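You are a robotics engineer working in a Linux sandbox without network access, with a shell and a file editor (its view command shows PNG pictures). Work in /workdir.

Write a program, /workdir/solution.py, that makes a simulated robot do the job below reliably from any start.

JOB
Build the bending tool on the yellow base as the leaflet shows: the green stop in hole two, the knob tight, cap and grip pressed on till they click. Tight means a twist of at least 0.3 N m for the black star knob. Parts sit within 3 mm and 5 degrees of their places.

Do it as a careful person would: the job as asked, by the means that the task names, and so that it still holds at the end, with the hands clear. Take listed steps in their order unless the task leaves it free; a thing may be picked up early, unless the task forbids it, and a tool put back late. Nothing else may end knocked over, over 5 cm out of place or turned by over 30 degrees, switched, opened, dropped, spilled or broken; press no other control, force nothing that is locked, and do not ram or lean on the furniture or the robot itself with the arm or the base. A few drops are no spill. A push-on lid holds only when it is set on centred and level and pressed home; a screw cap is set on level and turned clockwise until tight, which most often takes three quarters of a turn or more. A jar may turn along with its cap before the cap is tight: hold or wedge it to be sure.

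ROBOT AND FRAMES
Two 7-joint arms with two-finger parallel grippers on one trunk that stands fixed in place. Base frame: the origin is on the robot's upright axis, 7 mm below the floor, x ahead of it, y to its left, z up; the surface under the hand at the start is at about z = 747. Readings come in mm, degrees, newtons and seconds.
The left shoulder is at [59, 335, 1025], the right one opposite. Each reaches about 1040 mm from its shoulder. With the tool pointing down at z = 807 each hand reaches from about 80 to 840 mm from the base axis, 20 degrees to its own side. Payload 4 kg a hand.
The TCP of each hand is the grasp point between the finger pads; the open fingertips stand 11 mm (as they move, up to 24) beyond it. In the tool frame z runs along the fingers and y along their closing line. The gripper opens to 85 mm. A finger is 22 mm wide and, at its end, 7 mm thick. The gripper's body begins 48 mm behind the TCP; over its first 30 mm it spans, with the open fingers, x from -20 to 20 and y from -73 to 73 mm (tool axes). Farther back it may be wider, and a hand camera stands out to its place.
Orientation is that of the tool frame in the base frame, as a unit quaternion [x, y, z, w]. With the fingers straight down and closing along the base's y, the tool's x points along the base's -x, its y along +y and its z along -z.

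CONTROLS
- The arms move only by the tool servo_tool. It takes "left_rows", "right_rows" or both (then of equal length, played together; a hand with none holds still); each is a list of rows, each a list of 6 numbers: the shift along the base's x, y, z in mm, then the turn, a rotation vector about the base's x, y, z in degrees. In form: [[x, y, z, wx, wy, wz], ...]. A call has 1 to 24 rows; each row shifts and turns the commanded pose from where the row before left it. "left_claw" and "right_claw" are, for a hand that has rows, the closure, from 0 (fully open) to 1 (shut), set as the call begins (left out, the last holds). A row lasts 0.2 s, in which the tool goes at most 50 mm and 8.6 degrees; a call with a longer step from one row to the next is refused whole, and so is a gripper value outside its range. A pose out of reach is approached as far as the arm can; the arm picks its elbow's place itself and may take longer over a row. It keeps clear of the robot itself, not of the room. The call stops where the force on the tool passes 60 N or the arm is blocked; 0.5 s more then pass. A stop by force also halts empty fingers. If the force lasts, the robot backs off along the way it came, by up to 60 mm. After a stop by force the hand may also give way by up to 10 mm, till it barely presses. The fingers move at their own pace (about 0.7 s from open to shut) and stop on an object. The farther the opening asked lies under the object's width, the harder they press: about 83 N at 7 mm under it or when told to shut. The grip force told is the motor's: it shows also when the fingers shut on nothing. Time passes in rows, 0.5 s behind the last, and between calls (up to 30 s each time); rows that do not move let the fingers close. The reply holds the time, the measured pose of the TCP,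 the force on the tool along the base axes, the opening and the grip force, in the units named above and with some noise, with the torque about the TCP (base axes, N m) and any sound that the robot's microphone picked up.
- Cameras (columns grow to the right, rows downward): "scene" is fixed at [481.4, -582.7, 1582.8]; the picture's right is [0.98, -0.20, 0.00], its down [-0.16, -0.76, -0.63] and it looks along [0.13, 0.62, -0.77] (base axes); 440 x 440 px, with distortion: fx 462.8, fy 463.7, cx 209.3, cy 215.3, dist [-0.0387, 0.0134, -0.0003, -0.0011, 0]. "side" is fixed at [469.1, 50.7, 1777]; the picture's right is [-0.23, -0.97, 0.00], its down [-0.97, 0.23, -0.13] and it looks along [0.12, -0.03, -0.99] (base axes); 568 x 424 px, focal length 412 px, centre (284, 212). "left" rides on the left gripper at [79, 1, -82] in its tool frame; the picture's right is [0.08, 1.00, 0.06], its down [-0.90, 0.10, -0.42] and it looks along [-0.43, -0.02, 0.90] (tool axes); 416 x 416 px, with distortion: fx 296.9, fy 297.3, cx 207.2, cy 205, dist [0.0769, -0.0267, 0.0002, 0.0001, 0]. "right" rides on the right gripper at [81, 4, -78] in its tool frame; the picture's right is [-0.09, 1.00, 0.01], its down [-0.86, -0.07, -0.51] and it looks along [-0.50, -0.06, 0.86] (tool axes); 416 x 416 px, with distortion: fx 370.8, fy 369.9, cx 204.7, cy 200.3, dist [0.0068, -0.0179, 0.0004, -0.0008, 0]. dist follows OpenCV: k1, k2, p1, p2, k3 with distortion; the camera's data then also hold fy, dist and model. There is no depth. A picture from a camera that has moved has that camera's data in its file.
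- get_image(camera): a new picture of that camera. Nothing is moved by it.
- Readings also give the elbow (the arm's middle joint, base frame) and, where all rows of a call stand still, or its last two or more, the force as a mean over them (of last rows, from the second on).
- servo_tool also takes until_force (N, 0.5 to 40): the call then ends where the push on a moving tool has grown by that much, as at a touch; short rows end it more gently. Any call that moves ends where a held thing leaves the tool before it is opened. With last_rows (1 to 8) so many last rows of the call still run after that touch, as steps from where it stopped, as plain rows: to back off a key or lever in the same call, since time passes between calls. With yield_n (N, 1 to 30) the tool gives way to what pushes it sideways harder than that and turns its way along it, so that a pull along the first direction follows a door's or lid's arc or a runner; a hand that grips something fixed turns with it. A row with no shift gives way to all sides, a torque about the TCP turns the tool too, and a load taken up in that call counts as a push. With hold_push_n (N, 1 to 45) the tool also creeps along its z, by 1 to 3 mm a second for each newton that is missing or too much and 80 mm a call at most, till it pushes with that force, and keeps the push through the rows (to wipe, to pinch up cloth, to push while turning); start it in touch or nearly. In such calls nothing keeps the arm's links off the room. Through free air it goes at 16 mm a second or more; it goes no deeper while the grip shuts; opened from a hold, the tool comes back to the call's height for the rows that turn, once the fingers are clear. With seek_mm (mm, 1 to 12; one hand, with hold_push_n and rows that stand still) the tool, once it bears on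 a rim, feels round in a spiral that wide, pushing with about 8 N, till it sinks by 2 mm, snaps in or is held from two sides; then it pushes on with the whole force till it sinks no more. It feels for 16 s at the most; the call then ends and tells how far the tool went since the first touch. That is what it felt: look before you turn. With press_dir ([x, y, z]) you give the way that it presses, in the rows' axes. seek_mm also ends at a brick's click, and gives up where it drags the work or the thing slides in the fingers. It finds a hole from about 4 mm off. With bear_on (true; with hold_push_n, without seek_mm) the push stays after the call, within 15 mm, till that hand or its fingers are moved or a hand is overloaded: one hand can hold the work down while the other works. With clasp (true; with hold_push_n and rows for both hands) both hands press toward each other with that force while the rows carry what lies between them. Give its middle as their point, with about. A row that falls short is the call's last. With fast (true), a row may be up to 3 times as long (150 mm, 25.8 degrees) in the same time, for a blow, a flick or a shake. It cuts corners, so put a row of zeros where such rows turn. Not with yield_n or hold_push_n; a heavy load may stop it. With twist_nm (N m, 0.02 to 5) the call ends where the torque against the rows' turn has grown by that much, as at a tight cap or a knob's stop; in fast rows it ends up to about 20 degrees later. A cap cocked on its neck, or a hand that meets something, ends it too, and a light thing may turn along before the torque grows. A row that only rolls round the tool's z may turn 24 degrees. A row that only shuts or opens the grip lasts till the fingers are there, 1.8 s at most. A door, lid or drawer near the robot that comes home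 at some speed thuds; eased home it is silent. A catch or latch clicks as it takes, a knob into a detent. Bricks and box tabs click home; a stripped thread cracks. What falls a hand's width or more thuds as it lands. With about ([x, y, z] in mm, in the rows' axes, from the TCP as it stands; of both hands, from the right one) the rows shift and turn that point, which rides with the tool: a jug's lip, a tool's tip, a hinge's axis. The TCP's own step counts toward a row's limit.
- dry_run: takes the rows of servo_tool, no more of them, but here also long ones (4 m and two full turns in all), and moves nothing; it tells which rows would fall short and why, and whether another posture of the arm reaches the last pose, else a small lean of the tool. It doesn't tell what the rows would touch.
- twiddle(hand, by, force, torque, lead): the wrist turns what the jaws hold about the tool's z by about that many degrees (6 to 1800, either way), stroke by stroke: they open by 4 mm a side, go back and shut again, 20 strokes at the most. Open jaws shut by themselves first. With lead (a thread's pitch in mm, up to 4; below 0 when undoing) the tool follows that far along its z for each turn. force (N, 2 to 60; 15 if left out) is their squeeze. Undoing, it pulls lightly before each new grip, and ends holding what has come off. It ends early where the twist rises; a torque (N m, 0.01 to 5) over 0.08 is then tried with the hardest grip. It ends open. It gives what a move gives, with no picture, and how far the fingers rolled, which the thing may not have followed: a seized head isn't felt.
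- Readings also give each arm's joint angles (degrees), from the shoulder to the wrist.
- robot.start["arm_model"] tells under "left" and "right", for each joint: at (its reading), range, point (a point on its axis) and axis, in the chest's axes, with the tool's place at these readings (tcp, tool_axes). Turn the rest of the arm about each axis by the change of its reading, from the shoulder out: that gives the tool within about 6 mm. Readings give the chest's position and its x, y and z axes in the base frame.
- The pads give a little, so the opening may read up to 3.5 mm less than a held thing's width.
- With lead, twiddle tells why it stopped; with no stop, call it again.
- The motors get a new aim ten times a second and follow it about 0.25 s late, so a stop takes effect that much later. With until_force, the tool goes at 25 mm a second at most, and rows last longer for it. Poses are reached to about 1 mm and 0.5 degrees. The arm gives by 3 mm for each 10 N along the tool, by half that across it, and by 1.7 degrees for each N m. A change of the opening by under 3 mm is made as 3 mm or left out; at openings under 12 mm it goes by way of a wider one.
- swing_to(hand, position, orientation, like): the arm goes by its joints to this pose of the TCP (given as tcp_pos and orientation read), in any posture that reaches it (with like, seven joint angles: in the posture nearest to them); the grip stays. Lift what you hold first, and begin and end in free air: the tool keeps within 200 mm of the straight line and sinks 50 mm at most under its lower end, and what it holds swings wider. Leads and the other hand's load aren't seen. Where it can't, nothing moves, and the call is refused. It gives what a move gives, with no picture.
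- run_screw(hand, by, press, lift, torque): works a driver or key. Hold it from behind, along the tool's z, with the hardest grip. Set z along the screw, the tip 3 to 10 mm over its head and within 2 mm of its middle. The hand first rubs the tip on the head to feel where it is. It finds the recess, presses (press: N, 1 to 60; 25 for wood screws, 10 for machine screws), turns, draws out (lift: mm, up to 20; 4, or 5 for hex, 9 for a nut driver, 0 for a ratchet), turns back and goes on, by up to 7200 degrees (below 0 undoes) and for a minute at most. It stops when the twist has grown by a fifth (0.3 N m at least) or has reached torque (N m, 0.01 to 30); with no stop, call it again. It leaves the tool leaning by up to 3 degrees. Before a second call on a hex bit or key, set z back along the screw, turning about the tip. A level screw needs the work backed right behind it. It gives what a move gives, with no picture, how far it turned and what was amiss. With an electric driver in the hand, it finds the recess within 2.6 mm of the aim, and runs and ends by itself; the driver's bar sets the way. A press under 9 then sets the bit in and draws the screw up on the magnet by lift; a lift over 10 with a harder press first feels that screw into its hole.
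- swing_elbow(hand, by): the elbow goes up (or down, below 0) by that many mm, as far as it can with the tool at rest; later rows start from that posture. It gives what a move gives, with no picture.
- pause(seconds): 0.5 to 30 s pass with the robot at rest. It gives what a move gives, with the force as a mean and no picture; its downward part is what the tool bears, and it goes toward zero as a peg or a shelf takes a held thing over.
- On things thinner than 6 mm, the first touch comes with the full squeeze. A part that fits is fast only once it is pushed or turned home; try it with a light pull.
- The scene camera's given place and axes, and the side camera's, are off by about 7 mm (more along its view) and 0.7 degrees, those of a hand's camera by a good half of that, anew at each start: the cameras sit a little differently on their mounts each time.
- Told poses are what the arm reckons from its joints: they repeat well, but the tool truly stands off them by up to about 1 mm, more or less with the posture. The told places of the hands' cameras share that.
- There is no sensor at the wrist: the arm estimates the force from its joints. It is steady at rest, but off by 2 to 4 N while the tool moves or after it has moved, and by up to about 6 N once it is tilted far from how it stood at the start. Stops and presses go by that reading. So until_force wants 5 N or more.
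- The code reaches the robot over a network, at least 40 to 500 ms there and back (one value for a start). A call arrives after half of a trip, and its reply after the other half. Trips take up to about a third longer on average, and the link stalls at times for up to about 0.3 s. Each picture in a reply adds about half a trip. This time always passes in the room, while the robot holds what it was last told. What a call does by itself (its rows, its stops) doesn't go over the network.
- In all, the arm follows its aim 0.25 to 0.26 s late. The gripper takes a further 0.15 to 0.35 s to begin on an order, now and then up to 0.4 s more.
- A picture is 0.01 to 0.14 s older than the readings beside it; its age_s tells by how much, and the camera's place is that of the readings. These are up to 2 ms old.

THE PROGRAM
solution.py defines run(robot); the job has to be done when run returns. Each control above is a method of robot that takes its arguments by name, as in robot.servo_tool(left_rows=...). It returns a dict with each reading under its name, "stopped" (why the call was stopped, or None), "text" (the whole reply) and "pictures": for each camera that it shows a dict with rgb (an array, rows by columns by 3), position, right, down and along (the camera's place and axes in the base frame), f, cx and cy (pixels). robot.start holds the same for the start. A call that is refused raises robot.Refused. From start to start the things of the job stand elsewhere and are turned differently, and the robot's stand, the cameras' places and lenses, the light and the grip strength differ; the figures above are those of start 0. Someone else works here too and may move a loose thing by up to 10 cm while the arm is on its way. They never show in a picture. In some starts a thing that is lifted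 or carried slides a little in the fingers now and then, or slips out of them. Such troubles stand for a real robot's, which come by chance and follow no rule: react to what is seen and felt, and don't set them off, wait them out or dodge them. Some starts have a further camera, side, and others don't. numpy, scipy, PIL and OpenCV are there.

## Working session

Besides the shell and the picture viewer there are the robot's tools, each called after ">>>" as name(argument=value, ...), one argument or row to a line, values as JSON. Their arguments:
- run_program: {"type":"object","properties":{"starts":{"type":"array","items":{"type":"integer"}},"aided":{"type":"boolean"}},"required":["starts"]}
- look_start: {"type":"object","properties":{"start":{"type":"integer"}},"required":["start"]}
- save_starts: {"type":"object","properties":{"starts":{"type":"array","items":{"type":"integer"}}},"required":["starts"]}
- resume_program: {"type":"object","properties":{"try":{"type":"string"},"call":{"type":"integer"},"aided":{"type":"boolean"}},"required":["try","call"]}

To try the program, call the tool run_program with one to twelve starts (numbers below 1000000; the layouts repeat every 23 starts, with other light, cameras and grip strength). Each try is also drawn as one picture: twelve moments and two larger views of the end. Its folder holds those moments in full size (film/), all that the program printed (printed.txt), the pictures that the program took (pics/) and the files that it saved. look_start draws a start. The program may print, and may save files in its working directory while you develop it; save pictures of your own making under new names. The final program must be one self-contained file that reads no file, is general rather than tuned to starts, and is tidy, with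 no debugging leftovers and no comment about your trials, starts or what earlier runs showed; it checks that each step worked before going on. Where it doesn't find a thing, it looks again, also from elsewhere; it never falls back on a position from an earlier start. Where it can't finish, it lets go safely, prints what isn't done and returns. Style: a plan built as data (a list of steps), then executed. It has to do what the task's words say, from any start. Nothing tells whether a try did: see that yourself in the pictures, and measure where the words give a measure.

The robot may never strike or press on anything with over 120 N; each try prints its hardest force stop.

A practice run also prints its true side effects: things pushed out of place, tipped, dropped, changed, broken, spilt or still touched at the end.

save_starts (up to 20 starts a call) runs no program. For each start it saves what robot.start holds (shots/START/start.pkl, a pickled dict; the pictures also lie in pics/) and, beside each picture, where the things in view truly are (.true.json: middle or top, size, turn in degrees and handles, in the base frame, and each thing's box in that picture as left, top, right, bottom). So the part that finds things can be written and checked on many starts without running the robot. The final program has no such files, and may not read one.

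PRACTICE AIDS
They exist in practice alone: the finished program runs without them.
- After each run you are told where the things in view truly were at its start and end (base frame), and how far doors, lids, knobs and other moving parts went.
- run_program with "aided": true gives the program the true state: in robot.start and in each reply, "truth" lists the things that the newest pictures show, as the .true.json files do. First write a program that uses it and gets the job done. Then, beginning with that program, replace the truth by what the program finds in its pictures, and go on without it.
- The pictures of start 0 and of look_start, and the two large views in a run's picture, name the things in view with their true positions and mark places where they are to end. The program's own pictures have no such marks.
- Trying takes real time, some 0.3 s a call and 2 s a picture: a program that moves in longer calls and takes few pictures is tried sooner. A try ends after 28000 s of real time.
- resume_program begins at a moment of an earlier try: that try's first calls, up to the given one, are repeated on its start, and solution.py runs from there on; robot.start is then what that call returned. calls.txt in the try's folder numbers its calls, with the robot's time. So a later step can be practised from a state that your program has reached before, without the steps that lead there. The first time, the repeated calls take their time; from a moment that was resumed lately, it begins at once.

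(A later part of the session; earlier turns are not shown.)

```bash
cd /workdir && cat src/h_plan.py
```

```text
# ---------------------------------------------------------------- choosing holds and routes

HOVER = 110
ANY_SIDE, LEANS = range(0, 360, 15), range(-60, 61, 12)
ASTRIDE, FROM_FOOT = [*range(66, 115, 12), *range(-114, -65, 12)], (132, -132)


class Grasp(NamedTuple):
    """Where a part may be held: its width there, how far above its foot the fingertips stay, the sides
    that the camera may be on (all alike to the part), how the fingers may lean, and how far along it is."""
    width: float
    floor: float
    sides: range = ANY_SIDE
    leans: range = LEANS
    along: float = 0
    cost: float = 0


GRASPS = {
    'ring': [Grasp(36, 1.4)], 'die': [Grasp(50, 3)], 'washer': [Grasp(34, 1.4)], 'pin': [Grasp(12, 19.5)],
    'roller': [Grasp(32, 3)], 'cap': [Grasp(22, 2.5)], 'grip': [Grasp(26, 32)], 'stop': [Grasp(28, 36)],
    'knob': [Grasp(37.5, 11, range(30, 360, 60)), Grasp(41.7, 11, range(0, 360, 60), cost=1)],
    # The lever tapers, so the pads bear on it with their edges; these go beside its centre of gravity.
    'lever': [Grasp(36.5 - x / 10, 14, (180,), (lean,), 83 + x + np.clip(lean / 3, -4, 4), abs(x) / 8)
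              for x in (0, -6, 6) for lean in range(-30, 31, 10)],
}
# These don't do for fitting a part; they serve to lay it down elsewhere or another way up.
MAKESHIFT_GRASPS = {
    'die': [Grasp(50, 1, (0, 180), ASTRIDE)], 'pin': [Grasp(12, 19.5, (0, 180), ASTRIDE)],
    'roller': [Grasp(32, -1, (0, 180), ASTRIDE)],
    'knob': [Grasp(41.7, 7, (0, 180), ASTRIDE), Grasp(37.5, 4, range(30, 360, 60), FROM_FOOT)],
    'cap': [Grasp(22, -4, (0, 180), ASTRIDE), Grasp(22, -6.5, ANY_SIDE, FROM_FOOT)],
    'grip': [Grasp(26, 25, (0, 180), ASTRIDE), Grasp(26, 20, ANY_SIDE, FROM_FOOT)],
    'stop': [Grasp(28, 28, (0, 180), ASTRIDE), Grasp(28, 28, ANY_SIDE, FROM_FOOT)],
    'lever': [Grasp(36.5, 14, (0,), range(0, 31, 10), 80)]
    + [Grasp(12, LEVER_TOP + 3, (side,), range(-24, 49, 8), SPIGOT, 0.8 + abs(abs(side) - 90) / 40)
       for side in (-115, -90, -65, 65, 90, 115)],
}


class Transfer(NamedTuple):
    """How a part gets to a target: hold is the tool's pose in the part's frame."""
    cost: float = np.inf
    side: str = ''
    width: float = 0
    hold: Pose = None
    target: Pose = None


def gripper_boxes(width, spare):
    """One side of the gripper as boxes: x, y and z ranges, the radius of the edges, the least gap to keep."""
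    inner, outer, tip = width / 2, width / 2 + spare, fingertip(width)
    return np.array([(-11, 11, inner, outer + 6.5, tip - 38, tip, 3.2, 1.2),
                     (-9, 9, inner, outer + 13, tip - 50, tip - 6, 2, 1.5),
                     (-19.5, 19.5, inner - 3, outer + 33, tip - 62, tip - 40, 6, 2.5),
                     (-20, 20, 9, 71, -105, tip - 60, 10, 3),
                     (-20, 20, -40, 40, -105, -51, 2, 3),
                     (-45, 45, -45, 45, -380, -85, 44, 8),
                     (-55, -30, -18, 18, -118, -82, 2, 6),
                     (40, 100, -18, 18, -118, -76, 2, 6),
                     (35, 80, -47, 47, -162, -143, 2, 8)])


class Room:
    """The bench and the things on it, as something to keep clear of."""

    def __init__(self, bodies, bench):
        self.points, self.bench = np.vstack([body.skin for body in bodies]), bench
        self.tree = cKDTree(self.points)

    def gaps(self, tool, width, spare=0):
        """For each box of the gripper: its gap to the things, its height over the bench, the least allowed."""
        boxes = gripper_boxes(width, spare)
        low, high, radius, least = boxes[:, 0:6:2], boxes[:, 1:6:2], boxes[:, 6], boxes[:, 7]
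        middle, half = (low + high) / 2, (high - low) / 2 - radius[:, None]
        bottom = np.minimum(tool(middle), tool(middle * [1, -1, 1]))[:, 2] - half @ np.abs(tool.R[2]) - radius
        points = self.points[self.points[:, 2] > bottom.min() + (1 if spare else -40)]
        x, y, z = tool.inv()(points).T
        near = np.c_[x, np.abs(y), z][(np.abs(x - 20) < 115) & (np.abs(y) < 105) & (z < 60)]
        gaps = norm(np.maximum(np.abs(near[:, None] - middle) - half, 0)).min(0, initial=200) - radius
        return gaps, bottom - self.bench, least

    def crowding(self, tool, width):
        """0 if the opened gripper comes down to this pose with room to spare, infinite if it can't."""
        worst = 0
        for lift in (0, 20, 40):
            gaps, heights, least = self.gaps(tool.shifted(lift * UP), width, FINGER_GAP)
            if (np.minimum(gaps, heights + 1) < least).any():
                return np.inf
            worst = max(worst, np.sum((least / gaps) ** 2))
        return worst

    def leeway(self, hand, tool):
        """The least gap around the hand and its load at this pose."""
        leeway = np.min(self.gaps(tool, hand.opening)[:2])
        if hand.load:
            skin = hand.carried(tool).skin[::7]
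            leeway = min(leeway, self.tree.query(skin, distance_upper_bound=40)[0].min(), skin[:, 2].min() - self.bench)
        return leeway


def cheapest(options, further_cost, limit=np.inf):
    """The best of the (cost, option) pairs under the limit; the further cost is reckoned only where it can matter."""
    best = limit, None
    for cost, option in sorted(options, key=lambda pair: pair[0]):
        if cost < best[0]:
            best = min(best, (cost + further_cost(option), option), key=lambda pair: pair[0])
    return best


def hold_pose(part, bench, grasp, lean, side):
    """The tool in the part's frame, with as much of the pads on the part as its floor and the bench allow."""
    sin, cos = np.abs(heading(lean)[1::-1])
    beyond = min(5, abs(lean) / 3) * cos
    if abs(part.pose.axis[2]) < 0.8:
        beyond = min(12, part.point((grasp.floor + 4) * UP)[2] - bench - 2) - 4 - 7 * cos
    tip = part.scale * (grasp.along * X + grasp.floor * UP) + (4 + 7 * sin) * UP + np.sign(lean) * beyond * heading(side)
    axes = tool_axes(side, lean)
    return Pose(tip - (fingertip(grasp.width * part.scale) - 4) * axes[:, 2], axes)


def effort(arm, tool, rise, shunned):
    """How hard it is for the arm to come down to this pose; poses like those that have failed count extra."""
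    slant, skew = angle_between(tool.axis, -UP), abs(tool.R[2, 1])
    grazing = max(0, angle_between(tool.R @ [-80, 0, 95], -UP) - 50)
    failures = sum(np.exp(-(norm(turn_vector(tool.R @ pose.R.T)) / 20) ** 2 - (norm(tool.p - pose.p) / 40) ** 2)
                   for side, pose in shunned if side == arm)
    reaching = (strain(arm, tool) + strain(arm, tool.shifted(rise * UP))) / 2
    return reaching + (slant / 55) ** 2 + (grazing / 40) ** 2 + 3 * skew + failures


def burden(arm, tool):
    """What it costs to hold the lever at this pose; far out, the shoulder may be too weak for it."""
    return max(0, (norm((tool(-177 * UP) - SHOULDERS[arm])[:2]) - 630) / 45) ** 2


def plan_transfer(room, part, targets, rise, grasps, shunned, sequel=lambda target: 0):
    """The easiest way to take the part from where it lies to one of the targets in one hold; sequel gives
    the cost of going on from there."""
    def cost(pose, side, height):
        return effort(arm, pose @ holds[side], height, shunned) + (heavy and burden(arm, pose @ holds[side]))

    def crowding(pose, side):
        return room.crowding(pose @ holds[side], width)

    def carrying(target):
        tipping = lean * (1 - np.cos(np.radians(wrap(target.yaw - part.pose.yaw) / 2)))
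        return heavy * (tipping / 10) ** 2

    best, heavy, sequel = Transfer(), part.name == 'lever', functools.cache(sequel)
    for arm, grasp in itertools.product(SIDES, grasps):
        width = grasp.width * part.scale
        for lean in sorted(grasp.leans, key=abs):
            holds = {side: hold_pose(part, room.bench, grasp, lean, side) for side in grasp.sides}
            taking, first = cheapest([(grasp.cost + cost(part.pose, side, HOVER + 30 * heavy), side) for side in holds],
                                     lambda side: crowding(part.pose, side), best.cost)
            if first is not None:
                total, end = cheapest([(taking + carrying(target) + cost(target, side, rise), (target, side))
                                       for target in targets for side in holds],
                                      lambda end: crowding(*end) + sequel(end[0]), best.cost)
                if end:
                    best = Transfer(total, arm, width, holds[first], end[0] @ Pose(R=turn((end[1] - first) * UP)))
    return best


def plan_push(room, lever, depth, shunned):
    """The arm and the pose for pushing the lever this far down by its heel, with the fingers shut."""
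    options = []
    for arm, side, lean in itertools.product(SIDES, (0, 180), (8, 16, 24, 32)):
        axes = tool_axes(lever.pose.yaw + side, -lean if side else lean)
        tool = Pose(lever.point(HEEL) - 2 * lever.pose.R[:, 0] - fingertip(0) * axes[:, 2], axes)
        options.append((effort(arm, tool, 60, shunned), (arm, tool)))
    return cheapest(options, lambda option: room.crowding(option[1].shifted(-depth * UP), 0))[1]


def helix(tool, centre, angle):
    """Poses, a row apart, that follow the knob along its thread by this angle, clockwise if positive."""
    return [tool.turned(-part * UP, centre).shifted(-PITCH * part / 360 * UP)
            for part in np.linspace(0, angle, int(abs(angle) / 7.6) + 2)]


def plan_stroke(room, knob, shunned):
    """The arm, the first pose and the angle of the handiest stroke on the knob."""
    grasp, options = GRASPS['knob'][0], []
    for arm, lean, side, angle in itertools.product(SIDES, (0, 8, 16, 24), grasp.sides, (60, 120, 180)):
        start = knob.pose @ hold_pose(knob, room.bench, grasp, lean, side)
        hardest = max(effort(arm, tool, 40, shunned) for tool in helix(start, knob.pose.p, angle)[::2])
        options.append((hardest + 72 / angle + lean / 30, (arm, start, angle)))
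    return cheapest(options, lambda option: max(room.crowding(tool, grasp.width * knob.scale + 5)
                                                for tool in helix(option[1], knob.pose.p, option[2])[::2]))[1]


def drawn_in(arm, tool, rise, pull):
    return tool.shifted(rise * UP + pull * unit((SHOULDERS[arm] - tool.p) * [1, 1, 0]))


def plan_route(room, hand, goal):
    """Poses to pass on the way to the goal: straight there, or higher up and nearer to the shoulder."""
    def trouble(route):
        poses = [pose for a, b in zip([hand.aim] + route, route) for pose in way(hand.side, a, b, 20)[1:]]
        return sum(20 * ramp(room.leeway(hand, pose), 25, 0) ** 3 + ramp(strain(hand.side, pose), 0.7, 1.3) ** 2
                   for pose in poses)

    routes = [(0, [goal])]
    for rise, pull in itertools.product((30, 70, 130, 200), (0, 60, 150)):
        level = min(hand.aim.p[2], goal.p[2]) + rise
        first, last = (drawn_in(hand.side, pose, max(level - pose.p[2], rise - 70, 0), pull) for pose in (hand.aim, goal))
        upright = Pose([450, (first.p[1] + last.p[1]) / 2, room.bench + 240], tool_axes(0))
        cost = 0.2 + (rise + pull) / 300
        routes += [(cost, [first, last, goal]), (cost + 0.7, [first, upright, last, goal])]
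    return cheapest(routes, trouble)[1]


def plan_view(room, hand, spot, distance, earlier):
    """A pose from which the hand's camera sees the spot, and from another side than the earlier views did."""
    options = []
    for facing, lean, extra in itertools.product(ANY_SIDE, range(-15, 46, 15), (0, 60, 130)):
        axes = tool_axes(facing, lean)
        ray = axes @ hand.camera.mount.R @ unit([0, -0.1, 1])
        tool = Pose(spot - (distance + extra) * ray - axes @ hand.camera.mount.p, axes)
        likeness = sum(np.exp(-(angle_between(ray, spot - view.pose.p) / 25) ** 2)
                       + np.exp(-(wrap(facing - view.tool.yaw) / 50) ** 2) for view in earlier)
        if tool.p[2] > room.bench + 125:
            options.append((strain(hand.side, tool) + 2 * likeness + extra / 100
                            + norm(turn_vector(axes @ hand.aim.R.T)) / 400, tool))
    return cheapest(options, lambda tool: 0 if room.leeway(hand, tool) > 25 else np.inf)[1]
```

```bash
cd /workdir && sed -n 1,420p src/i_job.py
```

```text
# ---------------------------------------------------------------- the job

class Step(NamedTuple):
    """A part, the thing that carries it, and its seat on that thing. entry is how far above the seat it
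    meets its post or hole, lip where the fit gets close, proud where the hand leaves it; from there it
    slides home or the finish takes it there."""
    part: str
    on: str
    seat: np.ndarray
    entry: float
    lip: float
    proud: float = 0
    finish: str = ''


PLAN = [
    Step('ring', 'base', 20 * UP, entry=74.5, lip=54, proud=8),
    Step('lever', 'base', 28 * UP, entry=66.5, lip=46),
    Step('die', 'base', 50 * UP, entry=44.5, lip=24),
    Step('washer', 'base', 74 * UP, entry=20.5, lip=20.5),
    Step('knob', 'base', 80 * UP, entry=14.5, lip=13.5, proud=8.3, finish='screw'),
    Step('pin', 'lever', ROLLER_SEAT * X + 8 * UP, entry=14, lip=14),
    Step('roller', 'lever', ROLLER_SEAT * X + 25 * UP, entry=30, lip=20.5),
    Step('cap', 'lever', ROLLER_SEAT * X + 46 * UP, entry=9, lip=9, proud=1.3, finish='press'),
    Step('grip', 'lever', SPIGOT * X + LEVER_TOP * UP, entry=40, lip=40, proud=1.3, finish='press'),
    Step('stop', 'base', HOLES[2] + 6 * UP, entry=14, lip=14),
    Step('lever', 'base', 28 * UP, entry=66.5, lip=46, finish='straighten'),
]
STEPS = {step.part: step for step in reversed(PLAN)}
ROUGH_BENCH = 742
TIGHT = 0.55
LEVER_DROOP = 0.9
POKES = [radius * heading(angle) for radius, count in ((0, 1), (0.9, 5), (1.8, 9), (2.8, 12))
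         for angle in np.arange(count) * 360 / count]


class Job:
    """The two hands and what they know of the bench."""

    def __init__(self, robot):
        self.hands = {side: Hand(robot, side) for side in SIDES}
        self.hand = self.hands['left']
        self.things, self.lost, self.done, self.shunned = {}, {}, [], []
        self.clutter = None

    @property
    def base(self):
        return self.things['base']

    def others(self, *names):
        return [body for name, body in self.things.items() if name not in names]

    def room(self, *without):
        return Room(self.others(*without), self.base.pose.p[2])

    def seat(self, step, lift=0.0):
        carrier = self.things[step.on] if step.on in ('base', *self.done) else self.seated(STEPS[step.on])
        return Pose(carrier.point(step.seat + lift * UP), carrier.pose.R)

    def seated(self, step, lift=0.0):
        return Body(step.part, self.seat(step, lift), self.base.scale)

    def height_on_seat(self, step):
        """How far above its seat the part is thought to be; infinite if it is elsewhere."""
        part = self.things.get(step.part)
        offset = self.seat(step).inv()(part.pose.p) if part else np.full(3, np.inf)
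        return offset[2] if norm(offset[:2]) < 5 else np.inf

    def entered(self, step):
        return self.height_on_seat(step) < (step.lip - 2) * self.base.scale

    # ------------------------------------------------------------ getting about

    def travel(self, goal):
        for pose in plan_route(self.room(), self.hand, goal) if self.things else [goal]:
            self.hand.go(pose, 20 if self.hand.load else 45)

    def above(self, tool):
        """The lowest pose over this one in which the hand and its load are clear of everything."""
        room = self.room()
        poses = [tool.shifted(rise * UP) for rise in range(45, HOVER + 11, 15)]
        return next((pose for pose in poses if room.leeway(self.hand, pose) > 20), poses[-1])

    def park(self):
        self.travel(self.hand.parking)
        self.hand.unwind()

    def use(self, side):
        """Changes to this hand, parking the other."""
        if side != self.hand.side:
            self.park()
            self.hand = self.hands[side]
        return self.hand

    # ------------------------------------------------------------ looking

    def survey(self, shift=0):
        """Views of the whole work area from above."""
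        views, stations = [], [(550, 8), (620, 28), (800, 28)]
        for side in sorted(SIDES, key=lambda side: side != self.hand.side):
            hand = self.use(side)
            hand.open_to(85)
            for y, order in ((450, 1), (270, -1), (90, 1)):
                for x, lean in stations[::order]:
                    eye = np.array([x, y * SIDES[side] + 30 + shift, ROUGH_BENCH + 395])
                    axes = tool_axes(0, lean - abs(shift) / 6)
                    self.travel(Pose(eye - axes @ hand.camera.mount.p, axes))
                    views.append(hand.look())
        return views

    def look_at(self, spot, distances, side=None):
        """Views of the spot from different sides."""
        hand, views = self.use(side or self.hand.side), []
        hand.open_to(85)
        for distance in distances:
            pose = plan_view(self.room(), hand, spot, distance, views)
            if pose:
                self.travel(pose)
                views.append(hand.look())
        return views

    def nearest_side(self, spot):
        return min(SIDES, key=lambda side: abs(spot[1] - 335 * SIDES[side]) - 150 * (side == self.hand.side))

    def take_stock(self, shift):
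        """Measures the base, and with it the cameras; then finds all the rest."""
        self.use('right')
        views = self.survey(shift)
        spot = spot_base(views, ROUGH_BENCH + PLATE)
        foot = Pose(spot - PLATE * UP, turn(-90 * UP))
        self.things = {'base': Body('base', foot, 1.0), 'leaflet': Body('leaflet', foot @ Pose(140 * Y, turn(60 * X)), 1.0)}
        close = [view for side in (self.hand.side, *set(SIDES) - {self.hand.side})
                 for view in self.look_at(spot, (330, 270, 270, 250), side)]
        base = measure_base(spot, views + close)
        if not base:
            raise Setback('the yellow base was not found')
        self.things = {'base': base, 'leaflet': find_leaflet(views, base)}
        self.things.update(find_things(USUAL_WAYS, views + close, base, self.others()))
        self.clutter = (edginess(views, base.pose.p[2]) > 0.3) & ~ndimage.binary_dilation(cells_under(self.others()), iterations=12)
        log('base', base.pose.p, base.pose.yaw, base.scale, *[f"{n} {getattr(b, 'score', 0):.2f}" for n, b in self.things.items()])  # DEV
        keep('stock', self, views + close)  # DEV

    def search(self, name):
        """Looks for a part that is lost: near where it was last, then all over the bench."""
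        spot, step = self.lost.pop(name, None), STEPS[name]
        looks = [lambda shift=shift: self.survey(shift) for shift in (25, -40)]
        if (spot is None or norm((spot - self.seated(step).middle)[:2]) < 40) and self.inspect(step) < np.inf:
            return
        self.lost.pop(name, None)
        if spot is not None:
            spot = np.r_[spot[:2], self.base.pose.p[2]]
            looks.insert(0, lambda: self.look_at(spot, (360, 330, 330, 300)))
        for look in looks:
            views = look()
            keep('search_' + name, self, views)  # DEV
            found = find_things({name: USUAL_WAYS[name] + TUMBLED_WAYS.get(name, [])}, views, self.base, self.others())
            if found:
                log('found', name, found[name].pose.p, angle_between(found[name].pose.axis, UP), found[name].score, off(found[name]))  # DEV
                return self.things.update(found)
        raise Setback(f'the {name} was not found')

    def lose(self, name):
        self.lost[name] = self.things.pop(name).middle

    def locate(self, name):
        """Takes a close look at a loose part, searching for it if it isn't where it was."""
        for _ in range(3):
            if name not in self.things:
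                self.search(name)
            if self.height_on_seat(STEPS[name]) < np.inf:
                return
            views = self.look_at(self.things[name].middle, (300, 270, 270) if name == 'lever' else (230, 230))
            part, share = fit_loose(self.things[name], views)
            log('locate', name, part.pose.p, part.pose.p - self.things[name].pose.p, share, edge_scores(part, views), off(part))  # DEV
            keep('locate_' + name, self, views, part)  # DEV
            if share > 0.4:
                sunk = self.base.pose.p[2] - part.skin[:, 2].min()
                self.things[name] = part.at(part.pose.shifted(sunk * UP * (sunk > -1.5 and name != 'lever')))
                return
            self.lose(name)
        raise Setback(f'the {name} could not be made out')

    def follow_lever(self, views, angle=0, shift=np.zeros(3)):
        """Measures how the fitted lever is turned on the post, from a guess at the angle; shift is how far
        off the views show the base. Tells whether the views show the lever well enough."""
        lever = self.things['lever']
        blinds = self.others('lever', 'leaflet') + ([self.hand.carried()] if self.hand.load else [])
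        guess = lever.at(lever.pose.turned(angle * UP, lever.pose.p).shifted(shift))
        seen, share = fit(guess, views, (0.1, 0.1, 0.1), (0, 0, 5), blinds, (12, 6, 4, 2.5), Pose(guess.pose.p))
        plain = share > 0.4 and max(view.sees(seen) for view in views) > 0.3
        log('   lever', angle, wrap(seen.pose.yaw - self.base.pose.yaw), seen.pose.p - guess.pose.p, share, plain, off(seen))  # DEV
        keep('follow', self, views, seen)  # DEV
        if plain:
            self.turn_lever(seen.pose.yaw - lever.pose.yaw)
        return plain

    def measure_lever(self):
        """Looks at the fitted lever; gives how far it is turned from where it should point."""
        for distances in ((300, 270), (360, 330, 300)):
            views = self.look_at(self.things['lever'].middle, distances)
            if self.follow_lever(views, reddest_turn(self.things['lever'], views)):
                return wrap(self.things['lever'].pose.yaw - self.base.pose.yaw)
        raise Setback('the lever cannot be made out on its post')

    def turn_lever(self, angle):
        """Notes that the fitted lever has turned, with all that is on it."""
        riders = [step.part for step in PLAN if step.on == 'lever' and self.height_on_seat(step) < np.inf]
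        for name in ['lever', *riders]:
            self.things[name] = self.things[name].at(self.things[name].pose.turned(angle * UP, self.base.pose.p))

    def inspect(self, step):
        """Looks at the seat; gives how far above it the part is, infinite if it isn't there."""
        name = step.part
        views = self.look_at(self.seated(step).middle, (330, 300, 270) if name == 'lever' else (240, 240))
        if step.on in self.done:
            self.follow_lever(views, reddest_turn(self.things['lever'], views))
        part = self.seated(step)
        seen, share = fit_on_seat(part, step.entry * part.scale, views, self.others(name, 'leaflet'))
        if name == 'lever' and share < 0.55:
            seen, share = max((seen, share), fit_hanging(self.base, views), key=lambda pair: pair[1])
        log('inspect', name, seen.pose.p - part.pose.p, wrap(seen.pose.yaw - self.base.pose.yaw), angle_between(seen.pose.axis, UP), share, off(seen))  # DEV
        keep('inspect_' + name, self, views, seen)  # DEV
        self.things[name] = seen
        height = self.height_on_seat(step) if share > 0.4 else np.inf
        if height == np.inf:
            self.lose(name)
        elif height < 2.5:
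            droop = Pose(0.3 * UP, turn(wrap(seen.pose.yaw - part.pose.yaw) * UP) @ turn(LEVER_DROOP * Y * (name == 'lever')))
            self.things[name] = part.at(part.pose @ droop)
        return height

    # ------------------------------------------------------------ handling

    def take_hold(self, name, transfer):
        """Comes down on the part, keeping it in sight, and shuts the fingers on it."""
        hand, part = self.use(transfer.side), self.things[name]
        self.shunned.append((hand.side, part.pose @ transfer.hold))
        self.travel((part.pose @ transfer.hold).shifted(HOVER * UP))
        hand.open_to(transfer.width + 2 * FINGER_GAP)
        yaw = 2 * (name in ('lever', 'knob') or abs(part.pose.axis[2]) < 0.9)
        for lift, reaches in ((45, (12, 7, 4, 2.5)), (15, (6, 4, 2.5))):
            hand.go((part.pose @ transfer.hold).shifted(lift * UP), 5, until_force=12)
            view = hand.look()
            seen, share = fit(part, [view], (3, 3, 0), (0, 0, yaw), self.others(name), reaches, Pose(part.middle))
            log('   track', lift, seen.pose.p - part.pose.p, wrap(seen.pose.yaw - part.pose.yaw), share, off(seen))  # DEV
            keep('track_' + name, self, [view], seen)  # DEV
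            if share < 0.3:
                self.lose(name)
                raise Setback(f'the {name} is no longer where it was')
            self.things[name] = part = seen
        short = hand.lower(part.pose @ transfer.hold)
        if short > 2.5:
            raise Setback(f'the fingers met something on their way to the {name}')
        hand.open_to(transfer.width - 6 if name == 'grip' else 0)
        view = hand.look()
        if not 0.7 * transfer.width < hand.opening < transfer.width + 3:
            raise Setback(f'the fingers did not close on the {name}')
        seen, share = fit(part, [view], (2, 2, 0), (0, 0, yaw), self.others(name), frame=Pose(part.middle))
        log('   shut', short, hand.opening, transfer.width, hand.reading('grip_force'), seen.pose.p - part.pose.p, share, off(seen))  # DEV
        keep('shut_' + name, self, [view], seen)  # DEV
        hand.load = self.things.pop(name).at(view.tool.inv() @ seen.pose)
        hand.bias, hand.last_seen, hand.sounds = self.slide(view)[0], view.tool, ''
        self.shunned.pop()

    def lift(self):
        """Lifts the load clear. Where the shoulder can't raise it, it is first drawn a little nearer."""
        hand, start = self.hand, self.hand.aim
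        for pull in (0, 20, 40, 55):
            hand.move(drawn_in(hand.side, start, 25, pull), 4.6, until_force=25)
            if hand.tool.p[2] > start.p[2] + 17 or hand.touched:
                break
            log('HEAVY', pull, hand.tool.p - start.p, hand.reading('ft_force'))  # DEV
        if hand.touched:
            raise Setback(f'the {hand.load.name} does not come free')
        hand.go(self.above(hand.aim.shifted(-25 * UP)), 4.6, until_force=20)
        hand.aim = hand.tool

    def pick(self, name, transfer):
        self.take_hold(name, transfer)
        self.lift()
        self.check_hold(self.hand.look())

    def slide(self, view):
        """How far the load seems to have slid along the pads, across the line of sight; the direction of
        that; and the share of the load's edges found there."""
        held = self.hand.carried(view.tool)
        sightline = view.tool @ Pose(15 * UP, turn(swing(UP, 15 * UP - self.hand.camera.mount.p)))
        across, slides = sightline.R[:, 0], np.arange(-9, 9.1, 0.5)
        best = slides[np.argmax(edge_scores(held, [view], slides[:, None] * across) - np.abs(slides) / 50)]
        seen, share = fit(held.at(held.pose.shifted(best * across)), [view], (2, 0.2, 0), reaches=(4, 3, 2.5), frame=sightline)
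        return (seen.pose.p - held.pose.p) @ across, across, share

    def check_hold(self, view):
        """Sees whether the load still sits in the fingers as it did. A small slide is taken to be up or down
        and allowed for, unless the hand has been tipped over meanwhile."""
        hand = self.hand
        slide, across, share = self.slide(view)
        slide -= hand.bias
        log('   hold', slide, hand.bias, share, hand.opening, hand.reading('ft_force')[2], off(hand.carried(view.tool), view.tool.R))  # DEV
        keep('hold_' + hand.load.name, self, [view], hand.carried(view.tool.shifted((slide + hand.bias) * across)))  # DEV
        steady = angle_between(view.tool.R[2], hand.last_seen.R[2]) < 25
        hand.last_seen = view.tool
        if share < 0.2 or not hand.laden or abs(slide) > max(1.2, 9 * abs(across[2]) * steady):
            raise Setback(f'the {hand.load.name} has slipped in the fingers')
        if abs(slide) > 1.2:
            log('   SLID')  # DEV
            hand.load = hand.load.at(hand.load.pose.shifted(slide / across[2] * view.tool.R[2]))

    def free_places(self, part, lying):
        """Some poses for the part on the bare bench, clear of the things and of the finished tool."""
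        name, places = part.name, []
        taken = cells_under(self.others(name) + [self.seated(step) for step in PLAN])
        space = CELL * np.minimum(ndimage.distance_transform_edt(~taken), ndimage.distance_transform_edt(~self.clutter) + 10)
        spots = [self.base.pose([x, y, 0]) for x in range(-300, 301, 30) for y in range(-250, 81, 30)]
        tilt, yaws, wanted = 0, ONCE, 20
        if name == 'lever':
            tilt, yaws, wanted = LYING[name], range(0, 360, 20), 250
        elif lying and name in LYING:
            tilt, yaws, wanted = LYING[name], range(0, 360, 60), 36
        for spot, yaw in itertools.product(sorted(spots, key=lambda spot: norm(spot - part.middle)), yaws):
            place = laid(name, part.scale, tilt, yaw, spot)
            cells = np.rint((place.skin[::9, :2] - AREA[0, 0]) / CELL).astype(int)
            if self.base.pose.inv()(place.skin)[:, 1].min() > -290 and cells.min() >= 0 and space[tuple(cells.T)].min() > 40:
                places.append(place.pose)
        return places[::len(places) // wanted + 1]

    def plan_fitting(self, step, part):
        """How to take the part to its seat once the steps before this one are done."""
        earlier = list(itertools.takewhile(lambda other: other is not step, PLAN))
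        bodies = self.others(step.part, *(other.part for other in earlier)) + [self.seated(other) for other in earlier]
        return plan_transfer(Room(bodies, self.base.pose.p[2]), part, [self.seat(step, step.proud)], step.entry + 25,
                             GRASPS[step.part], self.shunned)

    def plan_aside(self, step):
        """How to lay the part down where it is in nobody's way and can be fitted from."""
        part = self.things[step.part]
        return plan_transfer(self.room(part.name), part, self.free_places(part, part.pose.axis[2] < 0.9), HOVER,
                             GRASPS[part.name] + MAKESHIFT_GRASPS.get(part.name, []), self.shunned,
                             lambda place: self.plan_fitting(step, part.at(place)).cost + norm(place.p - part.pose.p) / 1000)

    def set_aside(self, step, needed=False):
        """Lays the part down elsewhere, if that is needed or makes fitting it much easier."""
        direct = np.inf if needed else self.plan_fitting(step, self.things[step.part]).cost
        transfer = self.plan_aside(step) if direct > 2.2 else Transfer()
        if transfer.cost + 0.8 < direct:
            log('aside', step.part, direct, describe(transfer, self.things[step.part]))  # DEV
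            self.pick(step.part, transfer)
            self.put_down(transfer.target)
            self.locate(step.part)
        elif needed:
            raise Setback(f'the {step.part} is in the way and cannot be set aside')

    def put_down(self, target):
        hand, goal = self.hand, target @ self.hand.load.pose.inv()
        self.travel(goal.shifted(HOVER * UP))
        hand.go(goal.shifted(20 * UP), 5, until_force=12)
        if hand.lower(goal.shifted(-3 * UP)) > 12:
            raise Setback(f'something is in the way of putting the {hand.load.name} down')
        self.release()

    def release(self):
        """Lets go of the load, if any, and draws the hand up."""
        hand = self.hand
        if hand.load:
            self.things[hand.load.name] = hand.carried()
        hand.let_go()
        hand.go(self.above(hand.aim), 5, until_force=20)

    # ------------------------------------------------------------ fitting

    def sight(self, step, spin):
        """Looks at the load over its seat; gives the tool's pose for having it rest there."""
        hand = self.hand
        view = hand.look()
        self.check_hold(view)
        seen, share = fit(self.base, [view], (1, 1, 1), others=self.others('base', 'leaflet') + [hand.carried()])
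        shift = seen.pose.p - self.base.pose.p
        log('   sight', shift, share, view.sees(self.base))  # DEV
        shift *= view.sees(self.base) > 0.35 and share > 0.3 and norm(shift) < 3
        if step.on == 'lever':
            self.follow_lever([view], 0, shift)
        return self.seat(step, step.proud).shifted(shift) @ spin @ hand.load.pose.inv()

    def insert(self, step, target):
        """Lowers the load onto its seat."""
        hand, spin = self.hand, self.seat(step, step.proud).inv() @ target
        entry, lip = (np.array([step.entry, step.lip]) - step.proud) * self.base.scale
        goal = target @ hand.load.pose.inv()
        self.shunned.append((hand.side, goal))
        self.travel(goal.shifted((entry + 25) * UP))
        for height in (entry + 12, entry + 6, lip + 4):
            goal = self.sight(step, spin)
            if not hand.move(goal.shifted(height * target.axis), 3, until_force=8):
                break
            log('   hover', (hand.tool.p - hand.aim.p) @ self.base.pose.R, turn_vector(hand.tool.R @ hand.aim.R.T))  # DEV
            hand.allow_for_sag()
        if step.part == 'lever':
            goal = self.start_lever(goal @ hand.load.pose, lip)
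        if step.part == 'grip':
            goal = self.feel_down(goal, target.axis, entry - 14, 7)
            hand.open_to(0)
            hand.lower(goal.shifted(-3 * target.axis), force=12)
        else:
            self.feel_down(goal, target.axis, 0, max(min(8, 0.6 * entry), lip - 12))
        self.shunned.pop()

    def tipping(self):
        """How far the lever seems to have tipped between the pads, hub up."""
        view = self.hand.look()
        held = self.hand.carried(view.tool)
        pivot = Pose(held.point(BALANCE), held.pose.R)
        guesses = [held.at(held.pose.turned(angle * pivot.R[:, 1], pivot.p)) for angle in np.arange(-6, 10, 0.5)]
        seen, _ = fit(max(guesses, key=lambda guess: edge_scores(guess, [view])[0]), [view], (0.2, 0.2, 0.2), (0, 3, 0.3), frame=pivot)
        keep('tipping', self, [view], seen)  # DEV
        return turn_vector(pivot.R.T @ seen.pose.R)[1]

    def start_lever(self, target, lip):
        """Gets the lever's bore over the shoulder of the post; gives the tool's pose for having it rest on its seat.
```

```bash
cd /workdir && sed -n 420,700p src/i_job.py
```

```text
        """Gets the lever's bore over the shoulder of the post; gives the tool's pose for having it rest on its seat.
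        Where the bore catches, the lever tips before any force is felt, so this goes by sight."""
        hand, level = self.hand, self.tipping()
        for poke in POKES[:15]:
            goal = target.shifted(0.4 * target.R[:, 0] + 0.7 * poke) @ hand.load.pose.inv()
            for depth in (-5, 5, 12):
                hand.move(goal.shifted((lip - depth) * UP), 2, until_force=10)
                tipped = self.tipping() - level
                log('   dip', poke, depth, tipped, (hand.tool.p - goal.p) @ target.R, hand.reading('ft_force'), off(hand.carried()))  # DEV
                if abs(tipped) > 1.3:
                    break
            else:
                return goal
            hand.load = hand.load.at(hand.load.pose.turned(tipped * hand.load.pose.R[:, 1], hand.load.point(BALANCE)))
            if abs(tipped) > 8 or angle_between(hand.load.pose.axis, -UP) > 35:
                break
        raise Setback('the lever would not go onto the post')

    def feel_down(self, goal, axis, height, slack):
        """Gets down along the axis to this height over the goal, feeling about for the way in where the load
        is held up; gives the goal as it was felt to be."""
        hand = self.hand
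        for count, poke in enumerate(POKES):
            if count:
                hand.move(hand.aim.shifted(2 * UP), 10)
                hand.move(goal.shifted(poke + (hand.aim.p[2] - goal.p[2]) * axis), 10)
            short = hand.lower(goal.shifted(poke + (height - 3) * axis), force=min(8 + count, 14)) - 3
            log('   poke', count, short, hand.tool.p - goal.p, hand.reading('ft_force'))  # DEV
            if short < slack:
                return goal.shifted(poke)
        raise Setback(f'the {hand.load.name} would not go down onto its seat')

    def hold_in_place(self, name):
        """Takes hold of a part that is on the tool."""
        part = self.things[name]
        transfer = plan_transfer(self.room(name), part, [part.pose], 0, GRASPS[name], self.shunned)
        if not transfer.side:
            raise Setback(f'neither hand can take hold of the {name}')
        log('in place', name, describe(transfer, part))  # DEV
        self.take_hold(name, transfer)

    def push_heel(self, depth):
        """Pushes the lever down behind the post, which frees its bore from the load of its long end."""
        plan = plan_push(self.room('lever'), self.things['lever'], depth, self.shunned)
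        if not plan:
            raise Setback('neither hand can push the lever down')
        hand, tool = self.use(plan[0]), plan[1]
        self.travel(tool.shifted(60 * UP))
        hand.open_to(0)
        hand.go(tool.shifted(10 * UP), 5, until_force=12)
        short = hand.lower(tool.shifted(-(depth + 12) * UP), force=40)
        log('   heel', depth, short - 12, hand.tool.p - tool.p, hand.reading('ft_force'), plan[0], tool.yaw, angle_between(tool.axis, -UP))  # DEV

    def settle(self, step):
        """Sees that the part is on its seat, pushing it down if it has stuck on the way."""
        for _ in range(3):
            height = self.inspect(step)
            if height < 2.5:
                return
            if not self.entered(step):
                break
            if step.part == 'lever':
                self.push_heel(height)
            else:
                self.hold_in_place(step.part)
                self.hand.lower(self.hand.aim.shifted((step.proud - height - 5) * UP), force=25)
            self.release()
        raise Setback(f'the {step.part} does not sit on its seat')

    def press(self, step):
        """Presses the part harder and harder until it clicks."""
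        if not self.hand.load:
            self.hold_in_place(step.part)
            self.hand.open_to(0)
        hand = self.hand
        for force in (12, 22, 30, 36, 41, 45):
            if 'snap' not in hand.sounds:
                hand.push_down(force)
                log('   press', force, hand.tool.p, hand.reading('ft_force'), hand.sounds.split())  # DEV
        for _ in range(4):
            if 'snap' not in hand.sounds:
                hand.send([[0, 0, -1, 0, 0, 0]])
                log('   press+', hand.tool.p, hand.reading('ft_force'), hand.sounds.split())  # DEV
        hand.push_down(1)
        self.release()
        if 'snap' not in hand.sounds:
            raise Setback(f'the {step.part} did not click')

    def screw(self, step):
        """Turns the knob down its thread, stroke by stroke, until it is tight."""
        if self.hand.load:
            self.release()
        travel = self.inspect(step)
        plan = self.entered(step) and plan_stroke(self.room('knob'), self.things['knob'], self.shunned)
        if not plan:
            raise Setback('the knob does not sit where a hand can turn it')
        hand, (start, stroke), centre = self.use(plan[0]), plan[1:], self.things['knob'].pose.p
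        log('   stroke', plan[0], stroke, start.yaw, angle_between(start.axis, -UP))  # DEV
        width = GRASPS['knob'][0].width * self.base.scale
        self.travel(start.shifted(40 * UP))
        idle = hand.twist(12)
        for turned in range(0, 9 * 360, stroke):
            hand.open_to(width + 5 + 2 * FINGER_GAP)
            if turned:
                hand.send(rows_along(helix(hand.tool, centre, -stroke)))
                hand.aim = hand.tool
            hand.go(start.shifted(-min(PITCH * turned / 360, travel) * UP), 4, until_force=10)
            hand.open_to(0)
            log('   shut', hand.tool.p - start.p, hand.opening, hand.reading('ft_force'))  # DEV
            if abs(hand.opening - width - 1) > 5:
                raise Setback('the fingers did not close on the knob')
            if self.tighten(centre, stroke, idle):
                hand.open_to(width + 5)
                return self.release()
        raise Setback('the knob did not get tight')

    def tighten(self, centre, stroke, idle):
        """Makes one stroke, little by little once the knob resists. Tells whether it has come tight: the twist
        shows it, or the star stands against the hardest grip and forces the fingers apart."""
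        hand, start, twists, narrowest = self.hand, self.hand.tool, [0, 0], self.hand.opening
        for _ in range(40):
            left = stroke - (wrap(start.yaw - hand.tool.yaw - 90) + 90)
            narrowest = min(narrowest, hand.opening)
            if max(twists[-2:]) > 0.2 or hand.opening > narrowest + 1:
                hand.send(rows_along(helix(hand.tool, centre, 4)))
                twists.append(hand.twist() - idle)
                log('   twist', left, twists[-1], hand.tool.p - start.p, hand.opening, hand.reading('ft_force'))  # DEV
            elif left < 2 or hand.send(rows_along(helix(hand.tool, centre, left)), twist_nm=0.45):
                break
            else:
                twists.append(0.45)
            if min(twists[-2:]) > TIGHT or hand.opening > narrowest + 2.3:
                return True
        return False

    def straighten(self, step):
        """Swings the lever by its grip until it points as in the leaflet."""
        for tolerance in (0.5, 0.6, 0.8, 1.0):
            askew = self.measure_lever()
            log('askew', askew)  # DEV
            if abs(askew) < tolerance:
                return
            self.hold_in_place('grip')
            hand, grip = self.hand, self.hand.carried()
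            for angle in np.linspace(0, -askew, int(abs(askew) / 8) + 2)[1:]:
                spot = grip.pose.turned(angle * UP, self.base.pose.p).p
                hand.go(hand.aim.shifted((spot - hand.carried(hand.aim).pose.p) * [1, 1, 0]), 4, until_force=15)
            self.turn_lever(-askew)
            self.release()
        raise Setback('the lever does not point as it should')

    def make_way(self):
        """Sets aside the loose parts that the lever would meet or shut in."""
        outline = cKDTree(self.seated(STEPS['lever']).skin[:, :2])
        for later in PLAN:
            if later.part in self.things and later.part not in ('lever', *self.done):
                if outline.query(self.things[later.part].skin[:, :2])[0].min() < 100:
                    self.locate(later.part)
                    self.set_aside(later, needed=outline.query(self.things[later.part].skin[:, :2])[0].min() < 8)

    def bring(self, step):
        """Takes the part from where it lies to its seat."""
        if step.part == 'lever':
            self.make_way()
        if step.on == 'lever':
            self.measure_lever()
        self.locate(step.part)
        self.set_aside(step)
        transfer = self.plan_fitting(step, self.things[step.part])
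        if not transfer.side:
            raise Setback(f'neither hand can take the {step.part} to its seat')
        log('fit', step.part, describe(transfer, self.things[step.part]))  # DEV
        self.pick(step.part, transfer)
        self.insert(step, transfer.target)

    def carry_out(self, step):
        mark(self, step)  # DEV
        for name in [*self.lost, step.part]:
            if name not in self.things:
                self.search(name)
        if not self.entered(step):
            self.bring(step)
        if step.finish:
            getattr(self, step.finish)(step)
        elif self.hand.load:
            self.release()
        if step.part not in self.done:
            self.settle(step)
        self.done.append(step.part)

    def lay_down_load(self):
        hand, room = self.hand, self.room()
        hold = hand.load.pose.inv()
        places = self.free_places(hand.carried(), angle_between(hold.axis, -UP) > 40)
        targets = [place @ Pose(R=turn(spin * UP)) for place in places for spin in (ONCE if hand.load.name == 'lever' else ANY_SIDE)]
        _, target = cheapest([(effort(hand.side, target @ hold, HOVER, self.shunned) + norm(target.p - hand.aim.p) / 500, target)
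                              for target in targets],
                             lambda target: room.crowding((target @ hold).shifted(5 * UP), hand.opening))
        if not target:
            raise Setback(f'there is no place to lay the {hand.load.name} down')
        self.lift()
        self.put_down(target)

    def recover(self):
        """After a setback: gets the hand empty and clear."""
        hand = self.hand
        hand.rest()
        hand.aim = hand.tool
        if hand.laden:
            self.attempt(self.lay_down_load)
        if hand.laden:
            self.attempt(hand.lower, hand.aim.shifted((self.base.pose.p[2] - hand.aim.p[2]) * UP))
        elif hand.load:
            self.lost[hand.load.name], hand.load = hand.carried().middle, None
        self.attempt(self.release)
        self.attempt(self.travel, hand.parking)
        self.attempt(hand.unwind)

    def attempt(self, action, *arguments):
        """Tells whether the action went through; prints why if it didn't."""
        try:
            action(*arguments)
        except Exception as setback:
            print(setback)
            log('SETBACK', setback, '' if isinstance(setback, Setback) else traceback.format_exc())  # DEV
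            return False
        return True

    def insist(self, action, *arguments):
        for _ in range(6):
            if self.attempt(action, *arguments):
                return True
            self.recover()
        return False


def run(robot):
    job = Job(robot)
    if any(job.attempt(job.take_stock, shift) for shift in (0, 50, -50)):
        for step in PLAN:
            if not job.insist(job.carry_out, step):
                break
    job.attempt(job.park)
    undone = [f'{step.finish or "fit"} the {step.part}' for step in PLAN[len(job.done):]]
    print('Not done: ' + ', '.join(undone) if undone else 'The bending tool is built.')
```

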